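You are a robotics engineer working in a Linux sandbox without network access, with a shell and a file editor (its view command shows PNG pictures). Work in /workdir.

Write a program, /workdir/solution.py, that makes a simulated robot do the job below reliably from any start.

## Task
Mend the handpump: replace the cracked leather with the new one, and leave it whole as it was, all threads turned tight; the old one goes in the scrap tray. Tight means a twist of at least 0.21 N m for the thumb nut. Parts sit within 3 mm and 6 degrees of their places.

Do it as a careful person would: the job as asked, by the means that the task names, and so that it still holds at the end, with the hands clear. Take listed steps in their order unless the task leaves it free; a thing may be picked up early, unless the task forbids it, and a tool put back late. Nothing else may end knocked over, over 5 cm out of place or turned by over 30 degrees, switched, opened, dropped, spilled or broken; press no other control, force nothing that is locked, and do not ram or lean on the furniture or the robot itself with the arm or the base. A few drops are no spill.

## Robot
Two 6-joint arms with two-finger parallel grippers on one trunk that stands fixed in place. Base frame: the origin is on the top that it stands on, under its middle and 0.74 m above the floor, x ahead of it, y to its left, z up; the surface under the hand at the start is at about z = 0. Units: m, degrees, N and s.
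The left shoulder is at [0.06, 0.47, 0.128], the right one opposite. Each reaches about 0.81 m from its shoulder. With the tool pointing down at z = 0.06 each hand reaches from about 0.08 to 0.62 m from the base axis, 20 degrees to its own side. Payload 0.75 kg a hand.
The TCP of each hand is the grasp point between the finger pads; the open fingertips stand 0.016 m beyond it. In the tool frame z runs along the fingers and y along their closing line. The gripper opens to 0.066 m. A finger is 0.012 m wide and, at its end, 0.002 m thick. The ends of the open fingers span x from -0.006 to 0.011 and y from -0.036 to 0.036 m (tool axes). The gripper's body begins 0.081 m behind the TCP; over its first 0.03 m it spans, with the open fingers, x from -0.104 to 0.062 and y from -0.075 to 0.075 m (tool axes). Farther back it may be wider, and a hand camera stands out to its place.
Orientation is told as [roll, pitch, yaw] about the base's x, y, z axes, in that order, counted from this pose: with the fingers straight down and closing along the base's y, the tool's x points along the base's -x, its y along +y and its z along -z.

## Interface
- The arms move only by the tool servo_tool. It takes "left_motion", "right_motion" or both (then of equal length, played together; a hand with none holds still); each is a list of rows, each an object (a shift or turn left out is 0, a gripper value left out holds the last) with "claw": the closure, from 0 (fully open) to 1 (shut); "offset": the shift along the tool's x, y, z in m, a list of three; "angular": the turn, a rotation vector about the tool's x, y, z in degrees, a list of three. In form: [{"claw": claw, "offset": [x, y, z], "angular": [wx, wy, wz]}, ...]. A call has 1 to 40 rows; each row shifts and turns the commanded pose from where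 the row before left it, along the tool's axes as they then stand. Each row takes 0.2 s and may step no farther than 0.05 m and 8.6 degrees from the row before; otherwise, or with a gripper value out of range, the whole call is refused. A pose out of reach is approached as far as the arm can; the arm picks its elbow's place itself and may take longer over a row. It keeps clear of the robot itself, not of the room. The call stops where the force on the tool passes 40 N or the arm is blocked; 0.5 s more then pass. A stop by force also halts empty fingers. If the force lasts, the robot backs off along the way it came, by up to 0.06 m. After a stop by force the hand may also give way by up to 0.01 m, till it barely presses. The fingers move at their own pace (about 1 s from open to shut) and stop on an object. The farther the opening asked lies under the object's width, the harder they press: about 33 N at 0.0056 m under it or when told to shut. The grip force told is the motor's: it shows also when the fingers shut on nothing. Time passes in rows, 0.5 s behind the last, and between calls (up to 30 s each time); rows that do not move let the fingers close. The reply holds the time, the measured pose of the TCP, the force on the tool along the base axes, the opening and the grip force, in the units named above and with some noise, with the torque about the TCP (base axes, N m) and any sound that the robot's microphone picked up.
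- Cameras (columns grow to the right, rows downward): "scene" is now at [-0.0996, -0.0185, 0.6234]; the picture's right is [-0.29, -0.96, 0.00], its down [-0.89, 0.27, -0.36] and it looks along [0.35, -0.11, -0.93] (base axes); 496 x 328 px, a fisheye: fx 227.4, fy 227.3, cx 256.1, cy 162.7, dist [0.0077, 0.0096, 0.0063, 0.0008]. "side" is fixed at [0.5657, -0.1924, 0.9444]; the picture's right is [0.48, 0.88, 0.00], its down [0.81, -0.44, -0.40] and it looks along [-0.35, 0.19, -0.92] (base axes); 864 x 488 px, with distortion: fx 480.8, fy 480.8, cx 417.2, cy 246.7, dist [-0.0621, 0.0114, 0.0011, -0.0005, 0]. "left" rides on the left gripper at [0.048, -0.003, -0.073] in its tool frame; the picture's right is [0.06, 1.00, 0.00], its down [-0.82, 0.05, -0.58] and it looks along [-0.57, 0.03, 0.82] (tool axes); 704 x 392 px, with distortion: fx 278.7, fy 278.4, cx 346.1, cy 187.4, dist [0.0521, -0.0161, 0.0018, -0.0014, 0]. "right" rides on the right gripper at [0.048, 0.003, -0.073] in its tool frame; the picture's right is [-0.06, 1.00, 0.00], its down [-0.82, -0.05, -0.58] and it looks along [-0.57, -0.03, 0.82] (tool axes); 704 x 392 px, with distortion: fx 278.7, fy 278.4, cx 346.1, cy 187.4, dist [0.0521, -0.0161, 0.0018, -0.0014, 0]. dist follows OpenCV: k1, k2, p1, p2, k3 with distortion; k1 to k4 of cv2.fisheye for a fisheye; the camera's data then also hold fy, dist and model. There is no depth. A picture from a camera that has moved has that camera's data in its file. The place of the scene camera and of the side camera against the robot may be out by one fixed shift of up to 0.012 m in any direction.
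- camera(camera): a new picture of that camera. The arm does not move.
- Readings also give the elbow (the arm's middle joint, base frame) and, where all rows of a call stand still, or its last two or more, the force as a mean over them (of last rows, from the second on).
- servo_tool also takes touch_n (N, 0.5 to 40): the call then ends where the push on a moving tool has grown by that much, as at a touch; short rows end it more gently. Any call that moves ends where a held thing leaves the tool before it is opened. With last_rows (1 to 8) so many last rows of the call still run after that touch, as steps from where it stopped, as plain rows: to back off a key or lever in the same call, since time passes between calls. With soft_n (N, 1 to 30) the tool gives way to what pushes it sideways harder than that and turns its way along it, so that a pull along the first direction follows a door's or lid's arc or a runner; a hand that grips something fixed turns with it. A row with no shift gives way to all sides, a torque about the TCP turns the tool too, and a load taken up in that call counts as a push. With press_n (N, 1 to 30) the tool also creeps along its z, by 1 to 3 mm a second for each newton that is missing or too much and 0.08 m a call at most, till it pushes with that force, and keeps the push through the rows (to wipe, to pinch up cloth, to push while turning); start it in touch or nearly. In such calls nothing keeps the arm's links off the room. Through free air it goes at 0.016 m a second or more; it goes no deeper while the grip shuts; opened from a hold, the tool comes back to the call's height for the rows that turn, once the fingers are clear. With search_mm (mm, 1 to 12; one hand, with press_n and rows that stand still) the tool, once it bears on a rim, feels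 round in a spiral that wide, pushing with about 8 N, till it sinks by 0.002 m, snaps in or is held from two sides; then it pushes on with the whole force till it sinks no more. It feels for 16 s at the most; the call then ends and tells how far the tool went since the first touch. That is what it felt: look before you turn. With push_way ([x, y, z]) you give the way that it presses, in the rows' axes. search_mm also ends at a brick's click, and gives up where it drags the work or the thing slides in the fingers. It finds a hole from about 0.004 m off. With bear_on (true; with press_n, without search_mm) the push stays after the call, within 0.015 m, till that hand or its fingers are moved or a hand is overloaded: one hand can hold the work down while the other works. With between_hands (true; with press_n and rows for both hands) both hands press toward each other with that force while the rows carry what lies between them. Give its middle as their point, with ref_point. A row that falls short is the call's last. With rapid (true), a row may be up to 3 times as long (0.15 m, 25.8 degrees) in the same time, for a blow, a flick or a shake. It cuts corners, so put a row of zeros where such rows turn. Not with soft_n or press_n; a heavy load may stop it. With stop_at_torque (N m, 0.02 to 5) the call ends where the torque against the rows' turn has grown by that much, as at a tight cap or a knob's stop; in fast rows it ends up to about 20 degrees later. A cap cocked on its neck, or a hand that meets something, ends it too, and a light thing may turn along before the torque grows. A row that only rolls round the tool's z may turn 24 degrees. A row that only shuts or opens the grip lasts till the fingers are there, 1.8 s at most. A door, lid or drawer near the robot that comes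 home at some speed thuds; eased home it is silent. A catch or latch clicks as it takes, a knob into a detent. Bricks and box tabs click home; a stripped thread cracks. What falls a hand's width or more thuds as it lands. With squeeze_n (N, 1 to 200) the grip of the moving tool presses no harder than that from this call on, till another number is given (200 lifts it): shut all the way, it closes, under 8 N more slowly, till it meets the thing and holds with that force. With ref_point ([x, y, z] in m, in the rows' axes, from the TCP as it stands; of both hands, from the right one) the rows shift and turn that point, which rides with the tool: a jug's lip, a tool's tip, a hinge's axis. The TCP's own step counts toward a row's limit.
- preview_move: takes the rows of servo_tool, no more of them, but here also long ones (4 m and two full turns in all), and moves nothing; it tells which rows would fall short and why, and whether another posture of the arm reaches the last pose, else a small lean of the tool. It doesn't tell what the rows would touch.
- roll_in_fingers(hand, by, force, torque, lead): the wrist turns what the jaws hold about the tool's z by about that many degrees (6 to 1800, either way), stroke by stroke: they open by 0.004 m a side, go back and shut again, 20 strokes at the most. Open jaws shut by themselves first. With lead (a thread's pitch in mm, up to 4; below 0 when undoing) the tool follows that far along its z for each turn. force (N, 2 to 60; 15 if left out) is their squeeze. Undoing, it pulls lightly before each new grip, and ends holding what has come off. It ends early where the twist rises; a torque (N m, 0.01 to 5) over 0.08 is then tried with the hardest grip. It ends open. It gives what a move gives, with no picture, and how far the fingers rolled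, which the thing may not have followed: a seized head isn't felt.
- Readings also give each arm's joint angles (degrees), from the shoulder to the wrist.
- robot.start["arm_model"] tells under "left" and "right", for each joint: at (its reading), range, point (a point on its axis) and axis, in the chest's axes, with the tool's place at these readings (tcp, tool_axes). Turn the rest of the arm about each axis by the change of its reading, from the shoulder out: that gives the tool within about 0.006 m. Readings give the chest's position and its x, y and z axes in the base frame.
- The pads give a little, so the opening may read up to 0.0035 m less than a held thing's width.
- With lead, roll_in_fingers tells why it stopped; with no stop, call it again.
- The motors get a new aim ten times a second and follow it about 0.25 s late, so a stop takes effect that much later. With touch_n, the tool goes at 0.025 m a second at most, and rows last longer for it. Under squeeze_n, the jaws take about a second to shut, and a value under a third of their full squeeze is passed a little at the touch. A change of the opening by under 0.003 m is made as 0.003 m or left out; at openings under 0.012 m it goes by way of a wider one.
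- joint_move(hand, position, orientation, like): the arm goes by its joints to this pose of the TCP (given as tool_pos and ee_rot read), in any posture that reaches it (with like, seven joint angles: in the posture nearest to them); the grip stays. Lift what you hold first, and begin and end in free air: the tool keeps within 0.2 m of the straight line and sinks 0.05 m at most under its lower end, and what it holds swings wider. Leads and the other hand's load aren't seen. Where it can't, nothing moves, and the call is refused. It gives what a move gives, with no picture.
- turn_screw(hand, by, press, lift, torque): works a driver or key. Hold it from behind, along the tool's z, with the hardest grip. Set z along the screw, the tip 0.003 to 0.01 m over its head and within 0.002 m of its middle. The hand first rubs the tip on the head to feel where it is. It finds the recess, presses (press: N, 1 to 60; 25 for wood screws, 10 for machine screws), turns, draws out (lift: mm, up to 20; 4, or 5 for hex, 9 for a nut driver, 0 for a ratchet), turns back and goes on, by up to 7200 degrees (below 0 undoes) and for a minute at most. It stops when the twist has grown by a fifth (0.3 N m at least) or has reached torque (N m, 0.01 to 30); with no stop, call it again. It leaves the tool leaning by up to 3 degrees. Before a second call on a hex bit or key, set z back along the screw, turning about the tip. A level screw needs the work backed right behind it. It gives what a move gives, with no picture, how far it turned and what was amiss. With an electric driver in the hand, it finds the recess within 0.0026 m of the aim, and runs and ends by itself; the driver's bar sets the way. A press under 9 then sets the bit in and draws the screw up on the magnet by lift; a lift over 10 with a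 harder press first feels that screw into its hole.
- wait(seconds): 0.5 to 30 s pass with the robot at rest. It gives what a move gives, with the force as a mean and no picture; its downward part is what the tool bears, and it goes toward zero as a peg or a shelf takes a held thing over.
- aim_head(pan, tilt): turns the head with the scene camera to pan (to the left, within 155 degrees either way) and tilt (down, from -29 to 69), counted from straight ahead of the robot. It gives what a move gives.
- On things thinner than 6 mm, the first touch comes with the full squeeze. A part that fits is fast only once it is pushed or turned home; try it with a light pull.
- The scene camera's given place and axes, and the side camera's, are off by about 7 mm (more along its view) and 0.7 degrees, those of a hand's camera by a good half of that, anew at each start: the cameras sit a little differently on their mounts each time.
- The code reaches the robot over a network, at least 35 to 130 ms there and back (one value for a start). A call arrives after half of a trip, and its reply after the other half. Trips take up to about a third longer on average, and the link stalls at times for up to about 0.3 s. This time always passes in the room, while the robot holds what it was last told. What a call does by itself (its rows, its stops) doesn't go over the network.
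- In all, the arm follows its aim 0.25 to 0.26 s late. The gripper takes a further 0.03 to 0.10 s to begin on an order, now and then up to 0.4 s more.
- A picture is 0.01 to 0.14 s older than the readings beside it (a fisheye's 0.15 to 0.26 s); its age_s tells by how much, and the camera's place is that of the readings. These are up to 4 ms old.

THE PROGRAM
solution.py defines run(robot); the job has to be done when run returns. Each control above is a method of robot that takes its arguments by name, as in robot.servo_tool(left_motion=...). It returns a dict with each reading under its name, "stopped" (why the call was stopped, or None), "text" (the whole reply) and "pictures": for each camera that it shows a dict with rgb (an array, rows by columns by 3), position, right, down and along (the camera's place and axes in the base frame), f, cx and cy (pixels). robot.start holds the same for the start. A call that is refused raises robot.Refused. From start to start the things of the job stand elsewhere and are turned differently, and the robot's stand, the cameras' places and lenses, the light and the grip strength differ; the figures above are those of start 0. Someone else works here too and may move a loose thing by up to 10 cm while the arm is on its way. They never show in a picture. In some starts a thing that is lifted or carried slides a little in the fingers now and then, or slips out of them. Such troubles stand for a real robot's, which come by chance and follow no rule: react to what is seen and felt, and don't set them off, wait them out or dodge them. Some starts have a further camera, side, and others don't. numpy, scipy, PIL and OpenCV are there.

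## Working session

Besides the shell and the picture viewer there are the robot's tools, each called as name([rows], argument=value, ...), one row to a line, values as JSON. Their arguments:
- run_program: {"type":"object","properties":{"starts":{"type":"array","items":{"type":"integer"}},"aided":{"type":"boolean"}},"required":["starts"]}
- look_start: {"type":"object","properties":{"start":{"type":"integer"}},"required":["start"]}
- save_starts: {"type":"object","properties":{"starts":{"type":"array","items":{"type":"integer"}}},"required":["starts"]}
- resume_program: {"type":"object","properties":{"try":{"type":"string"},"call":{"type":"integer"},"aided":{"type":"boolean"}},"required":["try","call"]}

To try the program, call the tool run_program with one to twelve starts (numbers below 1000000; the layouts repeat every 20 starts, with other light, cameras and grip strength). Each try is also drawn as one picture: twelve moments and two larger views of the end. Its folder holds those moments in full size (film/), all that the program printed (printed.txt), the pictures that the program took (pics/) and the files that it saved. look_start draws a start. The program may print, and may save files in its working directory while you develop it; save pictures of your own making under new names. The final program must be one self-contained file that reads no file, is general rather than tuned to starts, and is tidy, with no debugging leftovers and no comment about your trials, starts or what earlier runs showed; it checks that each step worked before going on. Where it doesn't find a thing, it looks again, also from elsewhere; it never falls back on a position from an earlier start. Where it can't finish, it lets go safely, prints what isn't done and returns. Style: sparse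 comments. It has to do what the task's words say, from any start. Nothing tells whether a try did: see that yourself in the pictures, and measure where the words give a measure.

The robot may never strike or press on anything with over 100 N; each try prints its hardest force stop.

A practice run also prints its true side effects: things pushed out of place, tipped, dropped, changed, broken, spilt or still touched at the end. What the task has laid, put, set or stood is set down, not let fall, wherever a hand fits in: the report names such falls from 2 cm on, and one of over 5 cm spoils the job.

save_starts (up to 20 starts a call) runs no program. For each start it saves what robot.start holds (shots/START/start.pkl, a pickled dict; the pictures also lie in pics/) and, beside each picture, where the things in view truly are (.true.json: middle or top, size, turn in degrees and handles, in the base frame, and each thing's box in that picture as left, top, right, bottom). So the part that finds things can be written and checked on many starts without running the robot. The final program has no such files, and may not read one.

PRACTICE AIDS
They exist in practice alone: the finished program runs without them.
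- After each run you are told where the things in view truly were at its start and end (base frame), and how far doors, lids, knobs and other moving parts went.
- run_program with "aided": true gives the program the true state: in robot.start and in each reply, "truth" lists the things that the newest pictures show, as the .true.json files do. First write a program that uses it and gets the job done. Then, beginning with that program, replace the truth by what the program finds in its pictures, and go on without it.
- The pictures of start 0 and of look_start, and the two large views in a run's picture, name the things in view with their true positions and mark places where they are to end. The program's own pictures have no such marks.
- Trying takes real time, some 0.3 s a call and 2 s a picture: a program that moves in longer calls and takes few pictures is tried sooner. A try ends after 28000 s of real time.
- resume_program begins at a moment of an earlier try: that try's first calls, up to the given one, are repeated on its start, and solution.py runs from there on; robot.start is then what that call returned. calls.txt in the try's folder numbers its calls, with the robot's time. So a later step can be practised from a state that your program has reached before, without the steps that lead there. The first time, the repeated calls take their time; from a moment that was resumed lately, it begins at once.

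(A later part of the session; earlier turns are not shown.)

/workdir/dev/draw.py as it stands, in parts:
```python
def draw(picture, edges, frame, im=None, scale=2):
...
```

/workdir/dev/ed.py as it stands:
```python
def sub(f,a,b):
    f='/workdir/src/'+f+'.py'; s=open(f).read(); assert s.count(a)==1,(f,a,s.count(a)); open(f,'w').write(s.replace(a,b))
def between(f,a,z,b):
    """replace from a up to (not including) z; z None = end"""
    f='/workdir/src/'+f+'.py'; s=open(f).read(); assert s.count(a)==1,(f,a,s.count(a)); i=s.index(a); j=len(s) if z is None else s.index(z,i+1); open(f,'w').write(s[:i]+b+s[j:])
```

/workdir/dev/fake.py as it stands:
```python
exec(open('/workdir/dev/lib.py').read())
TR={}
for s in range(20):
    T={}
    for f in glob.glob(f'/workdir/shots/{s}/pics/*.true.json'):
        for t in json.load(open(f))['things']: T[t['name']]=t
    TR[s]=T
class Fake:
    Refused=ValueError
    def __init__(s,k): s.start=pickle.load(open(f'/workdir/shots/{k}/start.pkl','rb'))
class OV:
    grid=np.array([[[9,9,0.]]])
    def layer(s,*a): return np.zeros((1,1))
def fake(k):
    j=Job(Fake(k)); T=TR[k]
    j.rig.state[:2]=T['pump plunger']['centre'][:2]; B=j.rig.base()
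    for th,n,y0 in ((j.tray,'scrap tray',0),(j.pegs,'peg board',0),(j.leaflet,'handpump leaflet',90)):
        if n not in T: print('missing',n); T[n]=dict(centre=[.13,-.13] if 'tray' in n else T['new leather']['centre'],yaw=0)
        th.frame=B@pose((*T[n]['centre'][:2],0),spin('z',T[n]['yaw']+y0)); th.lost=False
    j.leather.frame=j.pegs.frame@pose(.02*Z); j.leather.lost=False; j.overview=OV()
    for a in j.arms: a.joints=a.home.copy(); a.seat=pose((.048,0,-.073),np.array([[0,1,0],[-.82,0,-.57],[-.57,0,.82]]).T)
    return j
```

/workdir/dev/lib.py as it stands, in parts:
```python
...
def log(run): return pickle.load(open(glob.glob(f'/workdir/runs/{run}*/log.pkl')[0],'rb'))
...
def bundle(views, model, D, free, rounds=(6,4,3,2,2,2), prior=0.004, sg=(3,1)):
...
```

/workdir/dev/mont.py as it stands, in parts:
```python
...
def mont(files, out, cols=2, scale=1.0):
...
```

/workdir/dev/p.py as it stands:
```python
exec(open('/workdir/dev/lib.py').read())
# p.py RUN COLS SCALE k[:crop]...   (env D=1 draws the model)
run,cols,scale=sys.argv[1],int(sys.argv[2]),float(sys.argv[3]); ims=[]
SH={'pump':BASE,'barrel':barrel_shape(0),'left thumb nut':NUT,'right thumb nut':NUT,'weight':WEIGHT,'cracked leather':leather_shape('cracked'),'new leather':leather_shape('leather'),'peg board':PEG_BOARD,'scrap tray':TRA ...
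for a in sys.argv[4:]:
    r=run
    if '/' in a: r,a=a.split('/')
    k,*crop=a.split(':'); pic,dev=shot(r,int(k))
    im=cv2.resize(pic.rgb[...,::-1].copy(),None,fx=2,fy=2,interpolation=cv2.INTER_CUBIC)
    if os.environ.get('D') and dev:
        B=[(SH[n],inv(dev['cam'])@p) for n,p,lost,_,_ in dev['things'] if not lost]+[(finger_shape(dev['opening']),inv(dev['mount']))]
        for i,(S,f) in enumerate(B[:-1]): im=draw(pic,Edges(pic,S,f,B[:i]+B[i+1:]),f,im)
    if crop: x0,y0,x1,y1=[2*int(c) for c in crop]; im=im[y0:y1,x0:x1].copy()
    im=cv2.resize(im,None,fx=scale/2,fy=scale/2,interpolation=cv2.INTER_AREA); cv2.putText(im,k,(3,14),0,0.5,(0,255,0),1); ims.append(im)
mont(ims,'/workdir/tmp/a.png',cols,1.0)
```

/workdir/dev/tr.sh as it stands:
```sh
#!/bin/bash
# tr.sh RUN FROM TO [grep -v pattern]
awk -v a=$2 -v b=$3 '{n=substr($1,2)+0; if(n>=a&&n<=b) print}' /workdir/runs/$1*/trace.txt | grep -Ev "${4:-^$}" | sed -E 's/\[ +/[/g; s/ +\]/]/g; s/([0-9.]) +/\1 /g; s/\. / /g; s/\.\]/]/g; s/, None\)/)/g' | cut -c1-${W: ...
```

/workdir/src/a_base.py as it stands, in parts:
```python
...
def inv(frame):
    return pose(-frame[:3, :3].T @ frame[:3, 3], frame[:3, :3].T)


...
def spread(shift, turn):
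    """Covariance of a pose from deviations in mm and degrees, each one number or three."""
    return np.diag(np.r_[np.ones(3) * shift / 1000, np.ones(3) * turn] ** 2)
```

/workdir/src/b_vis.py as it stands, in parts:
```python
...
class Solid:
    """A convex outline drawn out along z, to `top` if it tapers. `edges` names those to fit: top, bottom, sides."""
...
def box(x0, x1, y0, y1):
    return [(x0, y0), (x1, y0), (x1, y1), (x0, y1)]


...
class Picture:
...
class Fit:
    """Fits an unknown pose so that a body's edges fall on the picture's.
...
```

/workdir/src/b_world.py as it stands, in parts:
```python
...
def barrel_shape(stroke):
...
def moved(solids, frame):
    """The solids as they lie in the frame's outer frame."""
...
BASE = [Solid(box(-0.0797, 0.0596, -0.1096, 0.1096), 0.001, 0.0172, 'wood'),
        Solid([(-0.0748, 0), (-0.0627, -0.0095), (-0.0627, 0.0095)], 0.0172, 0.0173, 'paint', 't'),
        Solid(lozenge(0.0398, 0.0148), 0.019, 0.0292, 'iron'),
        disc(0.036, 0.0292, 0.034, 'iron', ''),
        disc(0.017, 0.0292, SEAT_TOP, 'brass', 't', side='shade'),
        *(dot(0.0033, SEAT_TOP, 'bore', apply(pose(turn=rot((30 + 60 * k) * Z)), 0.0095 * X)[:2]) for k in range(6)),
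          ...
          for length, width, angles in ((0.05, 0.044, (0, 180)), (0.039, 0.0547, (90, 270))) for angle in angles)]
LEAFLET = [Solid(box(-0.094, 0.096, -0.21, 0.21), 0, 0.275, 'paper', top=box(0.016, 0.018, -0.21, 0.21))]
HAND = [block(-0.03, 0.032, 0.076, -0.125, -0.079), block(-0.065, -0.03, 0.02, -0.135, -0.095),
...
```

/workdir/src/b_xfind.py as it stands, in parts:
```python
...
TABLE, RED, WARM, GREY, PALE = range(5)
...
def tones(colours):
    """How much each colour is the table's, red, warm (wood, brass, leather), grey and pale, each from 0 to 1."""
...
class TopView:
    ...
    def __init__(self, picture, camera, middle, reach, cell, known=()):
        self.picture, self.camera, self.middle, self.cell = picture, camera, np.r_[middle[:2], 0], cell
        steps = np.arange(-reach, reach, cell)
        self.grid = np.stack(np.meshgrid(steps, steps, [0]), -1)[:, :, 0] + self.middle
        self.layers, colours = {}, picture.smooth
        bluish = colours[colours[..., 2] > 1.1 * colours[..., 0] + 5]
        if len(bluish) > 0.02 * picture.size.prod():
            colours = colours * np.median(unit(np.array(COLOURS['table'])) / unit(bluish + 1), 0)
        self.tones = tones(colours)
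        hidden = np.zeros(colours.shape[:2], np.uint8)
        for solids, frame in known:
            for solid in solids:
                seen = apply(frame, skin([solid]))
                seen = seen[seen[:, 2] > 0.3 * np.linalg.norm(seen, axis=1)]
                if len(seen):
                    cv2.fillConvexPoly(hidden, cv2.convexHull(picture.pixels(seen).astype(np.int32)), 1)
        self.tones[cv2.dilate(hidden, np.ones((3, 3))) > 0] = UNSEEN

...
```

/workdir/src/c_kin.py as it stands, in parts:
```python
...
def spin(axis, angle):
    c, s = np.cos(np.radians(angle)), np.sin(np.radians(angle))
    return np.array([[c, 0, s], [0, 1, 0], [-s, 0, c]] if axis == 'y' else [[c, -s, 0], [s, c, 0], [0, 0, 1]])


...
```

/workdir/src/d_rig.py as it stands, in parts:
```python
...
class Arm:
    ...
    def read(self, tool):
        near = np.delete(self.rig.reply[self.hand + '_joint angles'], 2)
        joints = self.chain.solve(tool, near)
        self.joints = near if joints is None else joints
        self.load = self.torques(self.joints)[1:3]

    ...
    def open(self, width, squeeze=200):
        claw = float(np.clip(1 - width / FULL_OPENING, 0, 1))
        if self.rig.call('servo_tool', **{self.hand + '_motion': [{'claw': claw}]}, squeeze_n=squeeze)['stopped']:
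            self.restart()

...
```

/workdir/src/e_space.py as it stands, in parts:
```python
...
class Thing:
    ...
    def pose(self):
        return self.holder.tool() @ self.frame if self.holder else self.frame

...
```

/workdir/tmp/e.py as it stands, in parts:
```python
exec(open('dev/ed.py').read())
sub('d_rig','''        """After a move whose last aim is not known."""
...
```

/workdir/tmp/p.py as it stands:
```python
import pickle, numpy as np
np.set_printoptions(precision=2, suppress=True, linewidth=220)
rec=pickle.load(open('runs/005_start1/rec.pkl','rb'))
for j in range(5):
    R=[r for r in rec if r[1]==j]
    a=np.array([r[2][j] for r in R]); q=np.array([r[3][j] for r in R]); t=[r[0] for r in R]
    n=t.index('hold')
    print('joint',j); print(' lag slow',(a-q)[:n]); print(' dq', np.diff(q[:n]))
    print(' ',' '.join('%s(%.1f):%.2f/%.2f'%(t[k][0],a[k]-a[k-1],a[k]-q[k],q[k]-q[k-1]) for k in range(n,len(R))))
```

View /workdir/tmp/a.png

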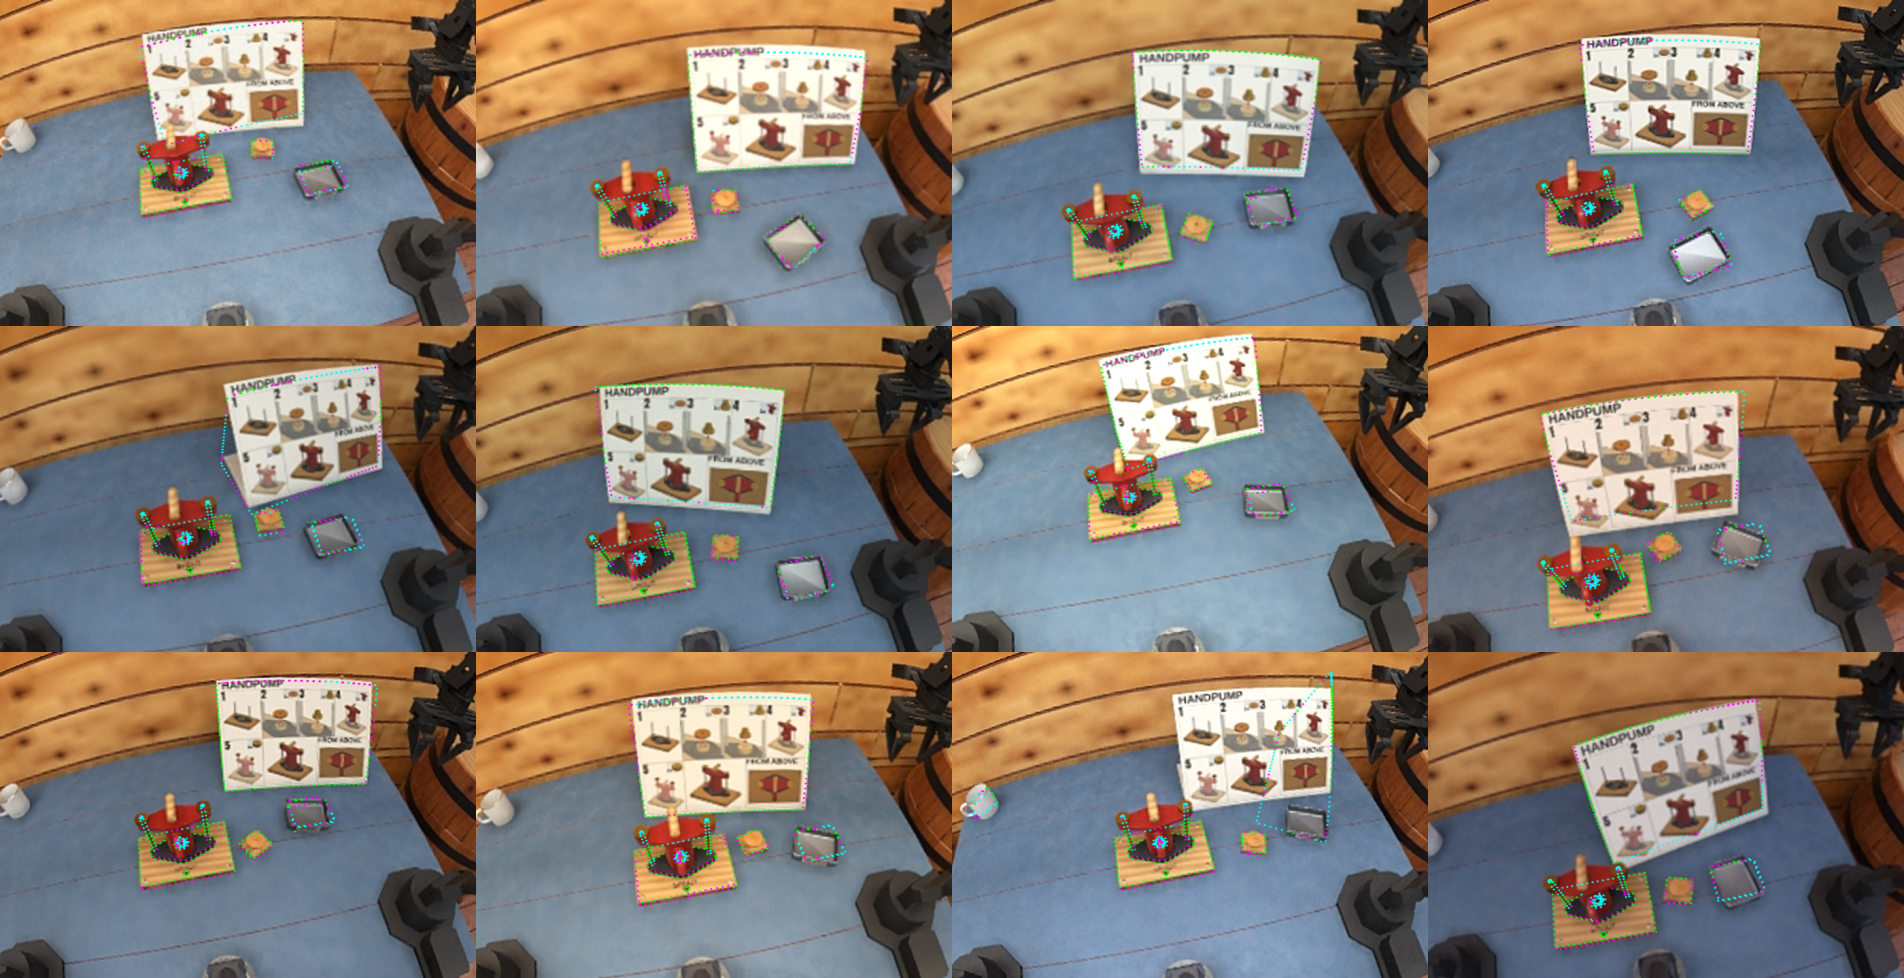

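```bash
cd /workdir && python3 - <<'E'
exec(open('dev/ed.py').read())
sub('b_xfind',"""        self.tones = tones(colours)
""","""        self.tones = tones(colours)
        paper = np.uint8(self.tones[..., PALE] > 0.5)
        cv2.drawContours(paper, cv2.findContours(paper, cv2.RETR_EXTERNAL, cv2.CHAIN_APPROX_SIMPLE)[0], -1, 1, cv2.FILLED)
        self.tones[..., PALE] = paper
""")
E
python3 dev/h2.py
```

```text
  0 | plunger [ 8 -2]  | leaflet [27 -7] 168 | ap tray [  6 -10] -5 | leather [4 0]  3s
  1 | plunger [14 -6]  | leaflet [ 13 -12] 0 | ap tray [  5 -15] 7 | leather [ 14 -14]  3s
  2 | plunger [8 3]  | leaflet [33  0] 1 | ap tray [11 -4] 6 | leather [10  2]  3s
  3 | plunger [17  6]  | leaflet [27  4] 0 | ap tray [13 -3] -14 | leather [21  3]  3s
  4 | plunger [-3 -2]  | leaflet [-6 -3] 6 | ap tray [-16 -16] -8 | leather [-13  -4]  3s
  5 | plunger [8 4]  | leaflet [24  2] 0 | ap tray [6 2] 8 | leather [10  4]  3s
  6 | plunger [15  7]  | leaflet [17  1] 7 | ap tray [ 8 -3] 12 | leather [18  5]  3s
  9 | plunger [2 6]  | leaflet [13  2] -1 | ap tray [-5 -1] 34 | leather [0 8]  3s
 10 | plunger [5 1]  | leaflet [6 1] 0 | ap tray [ 4 -9] 11 | leather [6 0]  3s
 12 | plunger [3 3]  | leaflet [13  0] -7 | ap tray [  2 -12] 24 | leather [ 3 -1]  3s
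 13 | plunger [-10 -10]  | leaflet [  9 -11] 1 | ap tray [ -4 -24] 21 | leather [ -7 -12]  3s
 15 | plunger [15 -8]  | leaflet [37 -6] -0 | ap tray [ 14 -11] 82 | leather [14 -9]  3s
 18 | plunger [ 7 -1]  | leaflet [ 13 -11] 8 | ap tray [  4 -26] 6 | leather [ 8 -5]  3s
 19 | plunger [ 2 -5]  | leaflet [ 6 -3] 1 | ap tray [ 8 -8] 65 | leather [ 4 -9]  3s
 21 | plunger [0 4]  | leaflet [3 3] 1 | ap tray [-3 -2] -5 | leather [2 4]  3s
100 | plunger [15 -4]  | leaflet [19 -6] 1 | ap tray [ 15 -17] -4 | leather [12 -4]  3s
101 | plunger [ 2 24]  | leaflet [ 0 20] 9 | ap tray [ 1 10] -22 | leather [ 3 24]  3s
102 | plunger [ 8 -4]  | leaflet [22 -8] -1 | ap tray [ 5 -7] 6 | leather [ 7 -4]  3s
103 | plunger [  4 -11]  | leaflet [ 25 -18] 1 | ap tray at [ 129.5 -135.2] ??? | leather [  6 -13]  3s
104 | plunger [15  8]  | leaflet [24  7] 1 | ap tray [21 -5] -5 | leather [18  5]  3s
105 | plunger [-13  -5]  | leaflet [  6 -13] 1 | ap tray [-14 -14] 5 | leather [-17  -7]  3s
106 | plunger [26 -1]  | leaflet [24 -5] 8 | ap tray [ 27 -15] 12 | leather [29 -4]  3s
107 | plunger [13 -5]  | leaflet [21 -8] 1 | ap tray [ 17 -18] -20 | leather [13 -8]  3s
108 | plunger [1 8]  | leaflet [3 8] -0 | ap tray [-11  -1] -1 | leather [2 5]  3s
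109 | plunger [10  9]  | leaflet [40  2] -0 | ap tray [12 -4] 35 | leather [15  7]  3s
```

View /workdir/tmp/a.png

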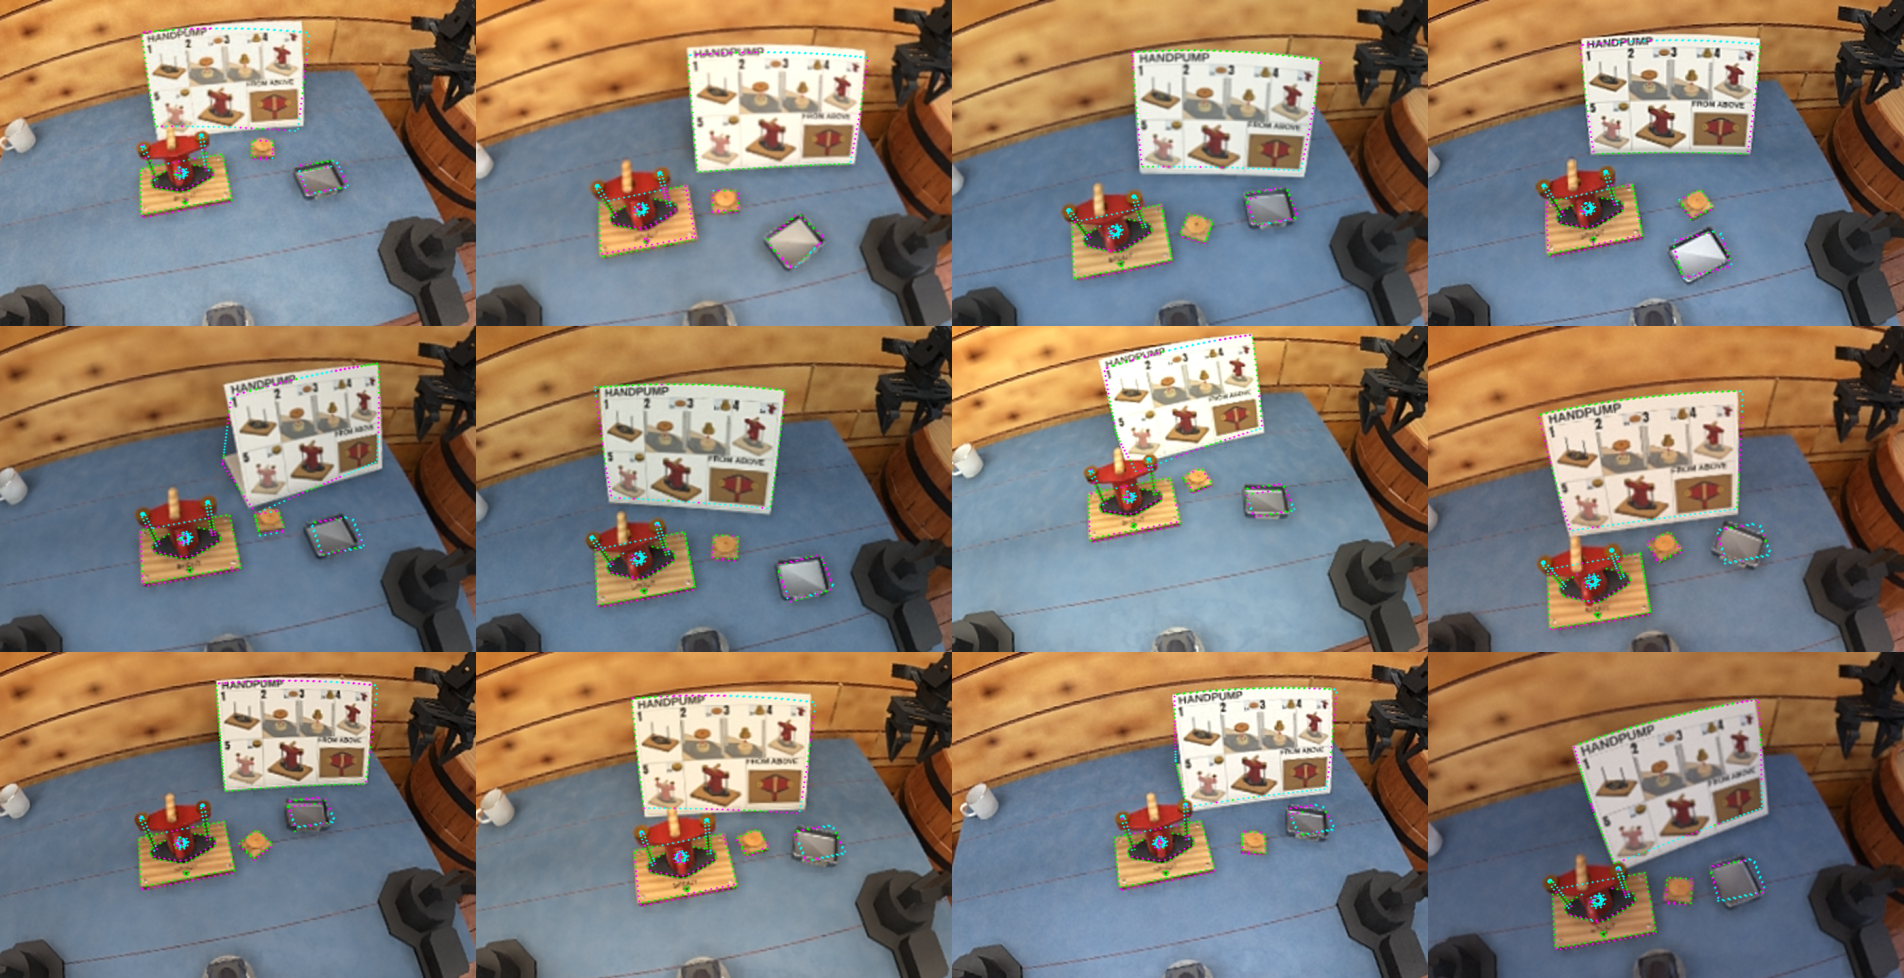

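```bash
cd /workdir && cat > dev/h3.py <<'E'
exec(open('/workdir/dev/fake.py').read())
H=pickle.load(open('/workdir/tmp/heads.pkl','rb')); views=[]
print([(k,v.get('yaw')) for k,v in TR[1].items()])
whole=BASE+moved(barrel_shape(0),pose(.03*Z))
for s,(run,k,p,T) in sorted(H.items()):
    pic=Picture(p); t=TR[s%20]['handpump leaflet']; t=T.get('handpump leaflet',t)
    pf=pose((*TR[s%20]['pump plunger']['centre'][:2],0)); lf=pose((*t['centre'][:2],0),spin('z',t['yaw']+90))
    def model(D,tag): return moved(whole,tag[0])+moved([Solid(box(D['f'],0.096,-D['w'],D['w']),D['z0'],D['h'],'paper',top=box(D['t'],D['t']+.002,-D['w'],D['w']))],tag[1])
    D=dict(f=-.097,w=.21,h=.28,t=.017,z0=0)
    f=Fit(pic,model(D,(pf,lf)),pic.told,spread(10,1),inv,lambda at:[])
    views.append(dict(pic=pic,cam=f.frame,others=[],tag=(pf,lf)))
for i in range(2): D=bundle(views,model,D,['f','w','h','t'],prior=.02,sg=(8,.7))
ims=[draw(v['pic'],v['edges'],inv(v['cam']))[:480,150:850] for v in views[:8]]
mont(ims,'/workdir/tmp/a.png',4,0.68)
E
python3 dev/h3.py
```

```text
[('new leather', -93.0), ('pump barrel', -90.0), ('thumb nut', -90.0), ('lift pump scrap', -68.0), ('pump plunger', None), ('peg board', -93.0), ('handpump leaflet', -97.0), ('scrap tray', -68.0)]
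rms 0.238 9258
f=-94.75(0.32), w=211.03(0.19), h=261.15(0.60), t=57.28(0.86)
rms 0.238 9257
f=-94.78(0.32), w=211.04(0.19), h=261.01(0.60), t=57.43(0.86)
```

View /workdir/tmp/a.png

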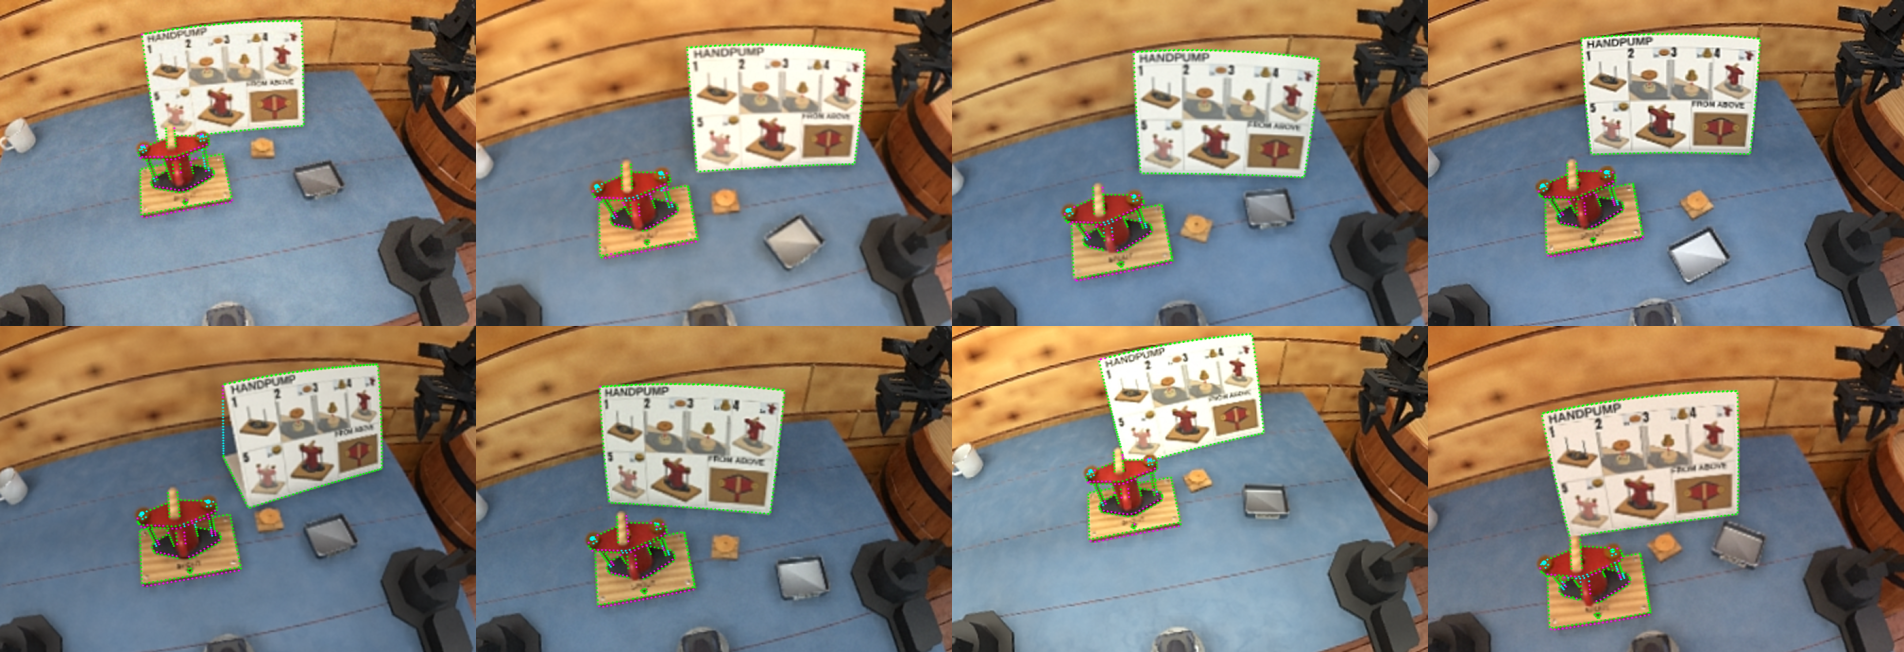

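```bash
cd /workdir && python3 - <<'E'
exec(open('dev/ed.py').read())
sub('b_world',"LEAFLET = [Solid(box(-0.094, 0.096, -0.21, 0.21), 0, 0.275, 'paper', top=box(0.016, 0.018, -0.21, 0.21))]","LEAFLET = [Solid(box(-0.095, 0.096, -0.211, 0.211), 0, 0.262, 'paper', top=box(0.056, 0.058, -0.211, 0.211))]")
E
python3 dev/h2.py | cut -d'|' -f1-3; W=170 dev/tr.sh 019_start5 500 560 'settle|learn mount|drive' | head -70
```

```text
  0 | plunger [ 8 -2]  | leaflet [ 8 -5] 0 
  1 | plunger [14 -6]  | leaflet [ 12 -26] 0 
  2 | plunger [8 3]  | leaflet [19  5] 1 
  3 | plunger [17  6]  | leaflet [39 -9] -1 
  4 | plunger [-3 -2]  | leaflet [ -5 -14] 0 
  5 | plunger [8 4]  | leaflet [10  8] 0 
  6 | plunger [15  7]  | leaflet [23 -4] 1 
  9 | plunger [2 6]  | leaflet [-2  4] -1 
 10 | plunger [5 1]  | leaflet [ 8 -2] 0 
 12 | plunger [3 3]  | leaflet [13  2] -1 
 13 | plunger [-10 -10]  | leaflet [ -3 -19] 2 
 15 | plunger [15 -8]  | leaflet [ 20 -19] 1 
 18 | plunger [ 7 -1]  | leaflet [ 25 -17] 0 
 19 | plunger [ 2 -5]  | leaflet [10 -6] -2 
 21 | plunger [0 4]  | leaflet [ 11 -10] 1 
100 | plunger [15 -4]  | leaflet [ 32 -14] 1 
101 | plunger [ 2 24]  | leaflet [ 4 18] 1 
102 | plunger [ 8 -4]  | leaflet [ 7 -5] -0 
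103 | plunger [  4 -11]  | leaflet [  6 -17] 0 
104 | plunger [15  8]  | leaflet [27 -6] 1 
105 | plunger [-13  -5]  | leaflet [-12  -6] 1 
106 | plunger [26 -1]  | leaflet [ 30 -10] 2 
107 | plunger [13 -5]  | leaflet [ 31 -19] 1 
108 | plunger [1 8]  | leaflet [9 3] -3 
109 | plunger [10  9]  | leaflet [24 -2] -0 
#501 learn camera s0.80 n182 u0.6 [-0.1 0.1 -0.1 0 -0 -0] 
#501 fit new leather s0.91 n87 u0.6 d [-0.1 0.2 0.9 -0.2 0.1 0] at [-0.1 0.2 42.8] tilt 0.2 T(0, 0, 42)
#502 carry weight [0 0 47] 0.016999999999999998 t=858
#502 plan left lean 0
#502 take left weight [2.6 1.5 27.5] t=858
#503 open 0.036 F[0.2, -4.0, -3.0] T[0.14, 0.0, -0.04] w36.3 g0
#508 learn camera s0.48 n22 u0.6 [-0.4 0.3 0.4 0 0 -0] NO
#508 fit weight s0.84 n72 u0.2 d [-0 0.2 -0.1 -0 0.1 -0] at [126.5 20.8 -2.1] tilt 0.1 T(126, 20, 0)
#510 learn camera s0.27 n13 u0.7 [-0.7 -0 0.3 0 0 0] NO
#510 fit weight s0.81 n82 u0.2 d [0.1 -0.1 0.2 -0.1 0.1 -0] at [126.6 20.8 -2] tilt 0.1 T(126, 20, 0)
#512 learn camera s0.27 n10 u0.7 [-0.6 -0.1 0.3 0 0 0] NO
#512 fit weight s0.87 n101 u0.2 d [-0.1 0 0 -0.1 0.1 0] at [126.5 20.8 -1.9] tilt 0.1 T(126, 20, 0)
#515 open 0 F[-3.1, 3.4, 0.3] T[-0.15, -0.07, 0.0] w16.0 g33
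#520 !! servo_tool stopped in row 5 (left hand): the held thing left the tool; the commanded pose is now the measured one
#520 push h/lag/side/F -31.9/-1.9/0.3/-6 -27.8/-2.8/0.4/-5 -21.6/-1.6/0.3/-6 -16.9/-1.9/0.9/-5
#520 TROUBLE the weight slipped out of the fingers
#520 TROUBLE the weight slipped out of the fingers
#520 carry weight [0 0 47] 0.016999999999999998 t=891
#520 seek weight t=891
#520 scan weight  1 t=891
#523 learn camera s0.97 n35 u0.6 [-0.3 -0.4 -0.2 -0 0 -0] 
#523 fit weight s0.30 n13 u2.1 d [-7.3 3.6 -0.4 -0.1 -0.3 -0.4] at [119.8 23.2 22.3] tilt 0.3 T(126, 28, 0)
#528 fit weight s0.00 n0 u0.0 d [0 0 0 0 0 0] at [112.6 33.6 17.5] tilt 68.0 T(126, 28, 0)
#528 scan weight  2 t=906
#531 learn camera s0.77 n192 u1.0 [-0.3 -0.8 0.2 -0.1 0 0] 
#531 fit weight s0.27 n3 u0.7 d [-0.7 2.7 -0.2 -0.1 -0 -0] at [126.4 22.3 22.5] tilt 0.1 T(126, 28, 0)
#534 learn camera s0.97 n60 u0.5 [-0.1 -0.4 0.1 -0 0 -0] 
#534 fit weight s0.07 n2 u0.1 d [-0.3 -0 -0 0 -0 0] at [126.8 19.6 22.6] tilt 0.0 T(126, 28, 0)
#539 fit weight s0.00 n0 u0.0 d [0 0 0 0 0 0] at [112.8 39.4 17.5] tilt 68.0 T(126, 28, 0)
#539 scan weight  2 t=928
#542 learn camera s0.78 n193 u1.1 [-0.4 -0.9 0.1 -0 0 0] 
#542 fit weight s0.00 n0 u0.0 d [0 0 0 0 0 0] at [127.1 19.6 22.7] tilt 0.0 T(126, 28, 0)
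#545 learn camera s0.98 n43 u0.2 [-0 0 0 0 0 -0] 
#545 fit weight s0.11 n4 u0.2 d [0 0.9 -0 -0 -0 -0] at [127.1 20.5 22.6] tilt 0.0 T(126, 28, 0)
#550 fit weight s0.51 n6 u0.1 d [0.1 -0.7 -0 0 0 -0] at [113.7 35.1 17.5] tilt 68.0 T(126, 28, 0)
#550 scan weight  2 t=951
#553 learn camera s0.78 n195 u0.9 [-0.4 -0.7 0.1 -0 0 0] 
#553 fit weight s0.00 n0 u0.0 d [0 0 0 0 0 0] at [127.1 19.6 22.7] tilt 0.0 T(126, 28, 0)
#556 learn camera s0.98 n42 u0.2 [-0 -0.1 -0 -0 0 -0] 
#556 fit weight s0.07 n2 u0.1 d [-0.1 0.3 -0 -0 -0 -0] at [127 19.9 22.6] tilt 0.0 T(126, 28, 0)
#556 scan weight  6 t=963
#559 learn camera s0.98 n38 u0.3 [-0.1 0.1 0 0 0 -0] 
#559 fit weight s0.07 n2 u0.2 d [0.9 -0.3 0.1 0 0 0] at [128 19.3 22.7] tilt 0.0 T(126, 28, 0)
```

```bash
cd /workdir && python3 dev/p.py 019_start5 3 0.9 512 523 531 534 542 559; python3 - <<'E'
import pickle
L=pickle.load(open('/workdir/runs/019_start5/log.pkl','rb'))
for k in (512,523,531): print([t for t in L[k-1][2]['truth'] if 'weight' in t['name']])
E
```

```text
[{'name': 'valve weight', 'centre': [0.351, 0.12, 0.012], 'size': [0.032, 0.032, 0.024], 'yaw': -88.0, 'tilt': 0, 'foot_top_z': [0.0, 0.024]}]
[{'name': 'valve weight', 'centre': [0.351, 0.128, 0.012], 'size': [0.032, 0.032, 0.024], 'yaw': -82.0, 'tilt': 0, 'foot_top_z': [0.0, 0.024]}]
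[{'name': 'valve weight', 'centre': [0.351, 0.128, 0.012], 'size': [0.032, 0.032, 0.024], 'yaw': -82.0, 'tilt': 0, 'foot_top_z': [0.0, 0.024]}]
```

View /workdir/tmp/a.png

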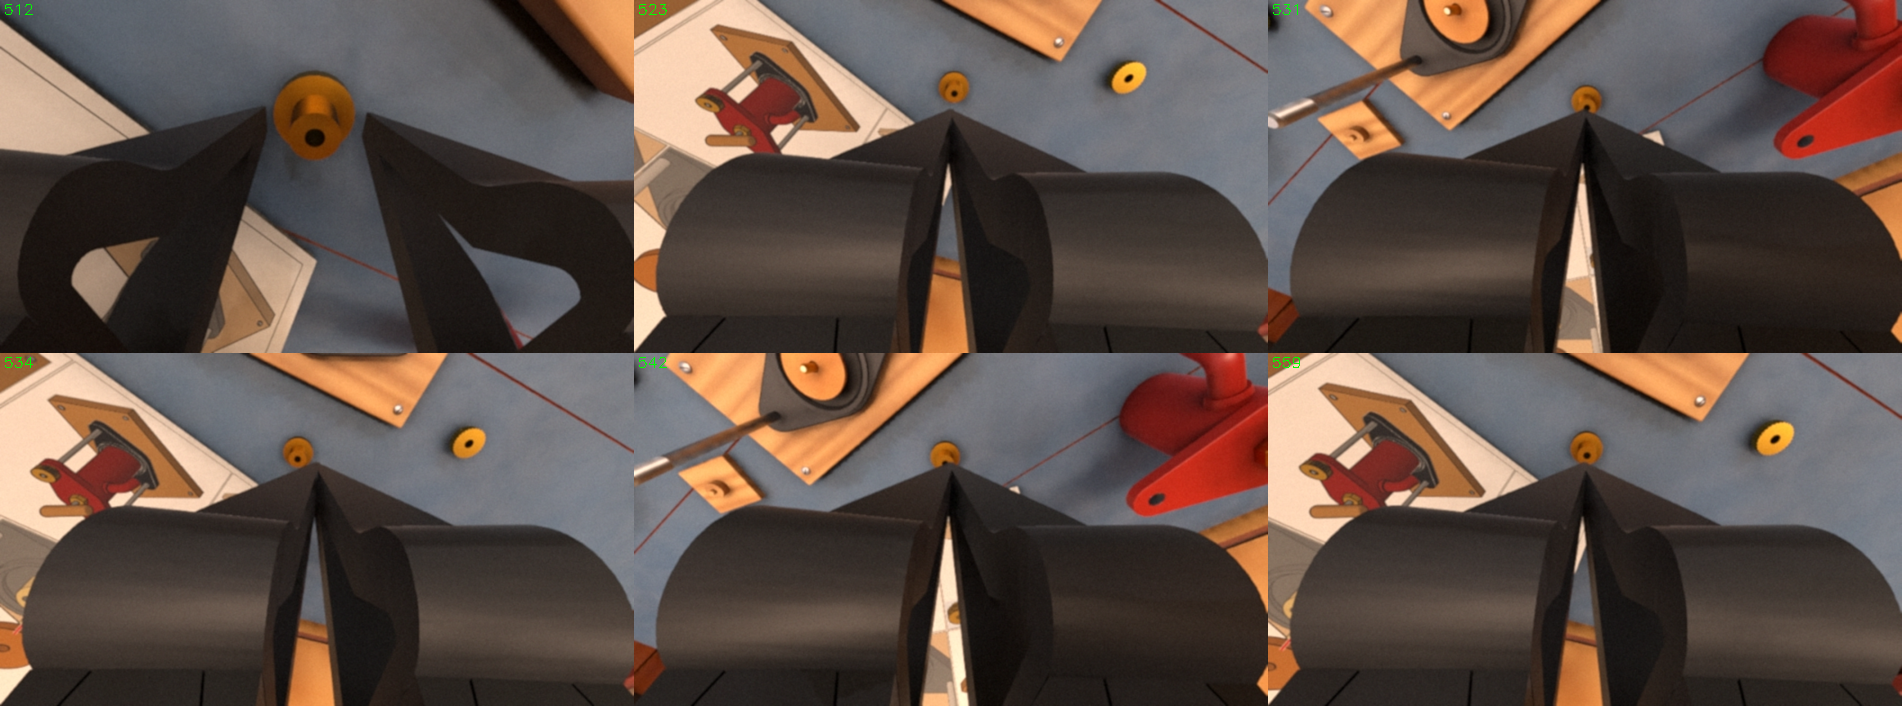

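```bash
cd /workdir && python3 - <<'E'
import pickle
for run,a,b in (('019_start3',600,700),('019_start6',700,790)):
    L=pickle.load(open(f'/workdir/runs/{run}/log.pkl','rb'))
    ks=[k+1 for k in range(a,b) if L[k][0]=='camera']
    print(run,[(k,L[k-1][1]['camera'][0]) for k in ks])
    for k in ks:
        T=[t for t in L[k-1][2].get('truth',[]) if 'barrel' in t['name'] or 'plunger' in t['name']]
        if len(T)==2: print(k,T); break
    print([t for t in L[13][2].get('truth',[]) if 'barrel' in t['name'] or 'plunger' in t['name'] or 'nut' in t['name']])
E
```

```text
019_start3 [(614, 'l'), (622, 'l'), (623, 'l'), (626, 'l'), (631, 's'), (634, 's'), (637, 's'), (640, 'l'), (643, 'l'), (646, 'l'), (649, 'l'), (653, 'l'), (657, 'l'), (660, 'l'), (666, 's'), (669, 's'), (672, 's'), (675, 'l'), (678, 'l'), (681, 'l'), (684, 'l'), (688, 'l'), (692, 'l'), (695, 'l')]
614 [{'name': 'pump barrel', 'centre': [0.415, 0.353, 0.046], 'size': [0.158, 0.105, 0.12], 'yaw': -108.0, 'tilt': 113, 'foot_top_z': [-0.055, 0.148]}, {'name': 'pump plunger', 'centre': [0.384, 0.367, 0.053], 'handles': [[0.336, 0.371, 0.032]], 'moves': 'slides', 'axis': [-0.92, 0.08, -0.39], 'now': 0.0001, 'shut_open': [0.0, 0.04]}]
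[{'name': 'pump barrel', 'centre': [0.254, 0.1, 0.09], 'size': [0.158, 0.105, 0.12], 'yaw': -90.0, 'tilt': 0, 'foot_top_z': [0.03, 0.15]}, {'name': 'thumb nut', 'centre': [0.275, 0.164, 0.15], 'size': [0.03, 0.03, 0.016], 'yaw': -90.0, 'tilt': 0, 'foot_top_z': [0.142, 0.158]}, {'name': 'thumb nut', 'centre': [0.275, 0.036, 0.15], 'size': [0.03, 0.03, 0.016], 'yaw': -90.0, 'tilt': 0, 'foot_top_z': [0.142, 0.158]}, {'name': 'pump plunger', 'centre': [0.275, 0.1, 0.117], 'handles': [[0.275, 0.1, 0.17]], 'moves': 'slides', 'axis': [0.0, 0.0, 1.0], 'now': -0.0, 'shut_open': [0.0, 0.04]}]
019_start6 [(702, 'l'), (715, 'l'), (723, 'l'), (724, 'l'), (727, 'l'), (732, 's'), (735, 's'), (738, 's'), (741, 'l'), (744, 'l'), (747, 'l'), (751, 'l'), (755, 'l'), (758, 'l'), (761, 'l'), (767, 's'), (770, 's'), (773, 's'), (776, 'l'), (779, 'l'), (782, 'l'), (786, 'l'), (790, 'l')]
702 [{'name': 'pump barrel', 'centre': [0.131, 0.185, 0.06], 'size': [0.158, 0.105, 0.12], 'yaw': -90.0, 'tilt': 0, 'foot_top_z': [0.0, 0.12]}, {'name': 'pump plunger', 'centre': [0.152, 0.185, 0.088], 'handles': [[0.152, 0.185, 0.141]], 'moves': 'slides', 'axis': [0.0, 0.0, 1.0], 'now': 0.0007, 'shut_open': [0.0, 0.04]}]
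[{'name': 'pump barrel', 'centre': [0.354, 0.05, 0.09], 'size': [0.158, 0.105, 0.12], 'yaw': -90.0, 'tilt': 0, 'foot_top_z': [0.03, 0.15]}, {'name': 'thumb nut', 'centre': [0.375, 0.114, 0.15], 'size': [0.03, 0.03, 0.016], 'yaw': -90.0, 'tilt': 0, 'foot_top_z': [0.142, 0.158]}, {'name': 'thumb nut', 'centre': [0.375, -0.014, 0.15], 'size': [0.03, 0.03, 0.016], 'yaw': -90.0, 'tilt': 0, 'foot_top_z': [0.142, 0.158]}, {'name': 'pump plunger', 'centre': [0.375, 0.05, 0.117], 'handles': [[0.375, 0.05, 0.17]], 'moves': 'slides', 'axis': [0.0, 0.0, 1.0], 'now': -0.0, 'shut_open': [0.0, 0.04]}]
```

```bash
cd /workdir && python3 dev/p.py 019_start3 3 0.9 614 626 640 643 649 631 019_start6/715 019_start6/741 019_start6/747
```

```text
(no output)
```

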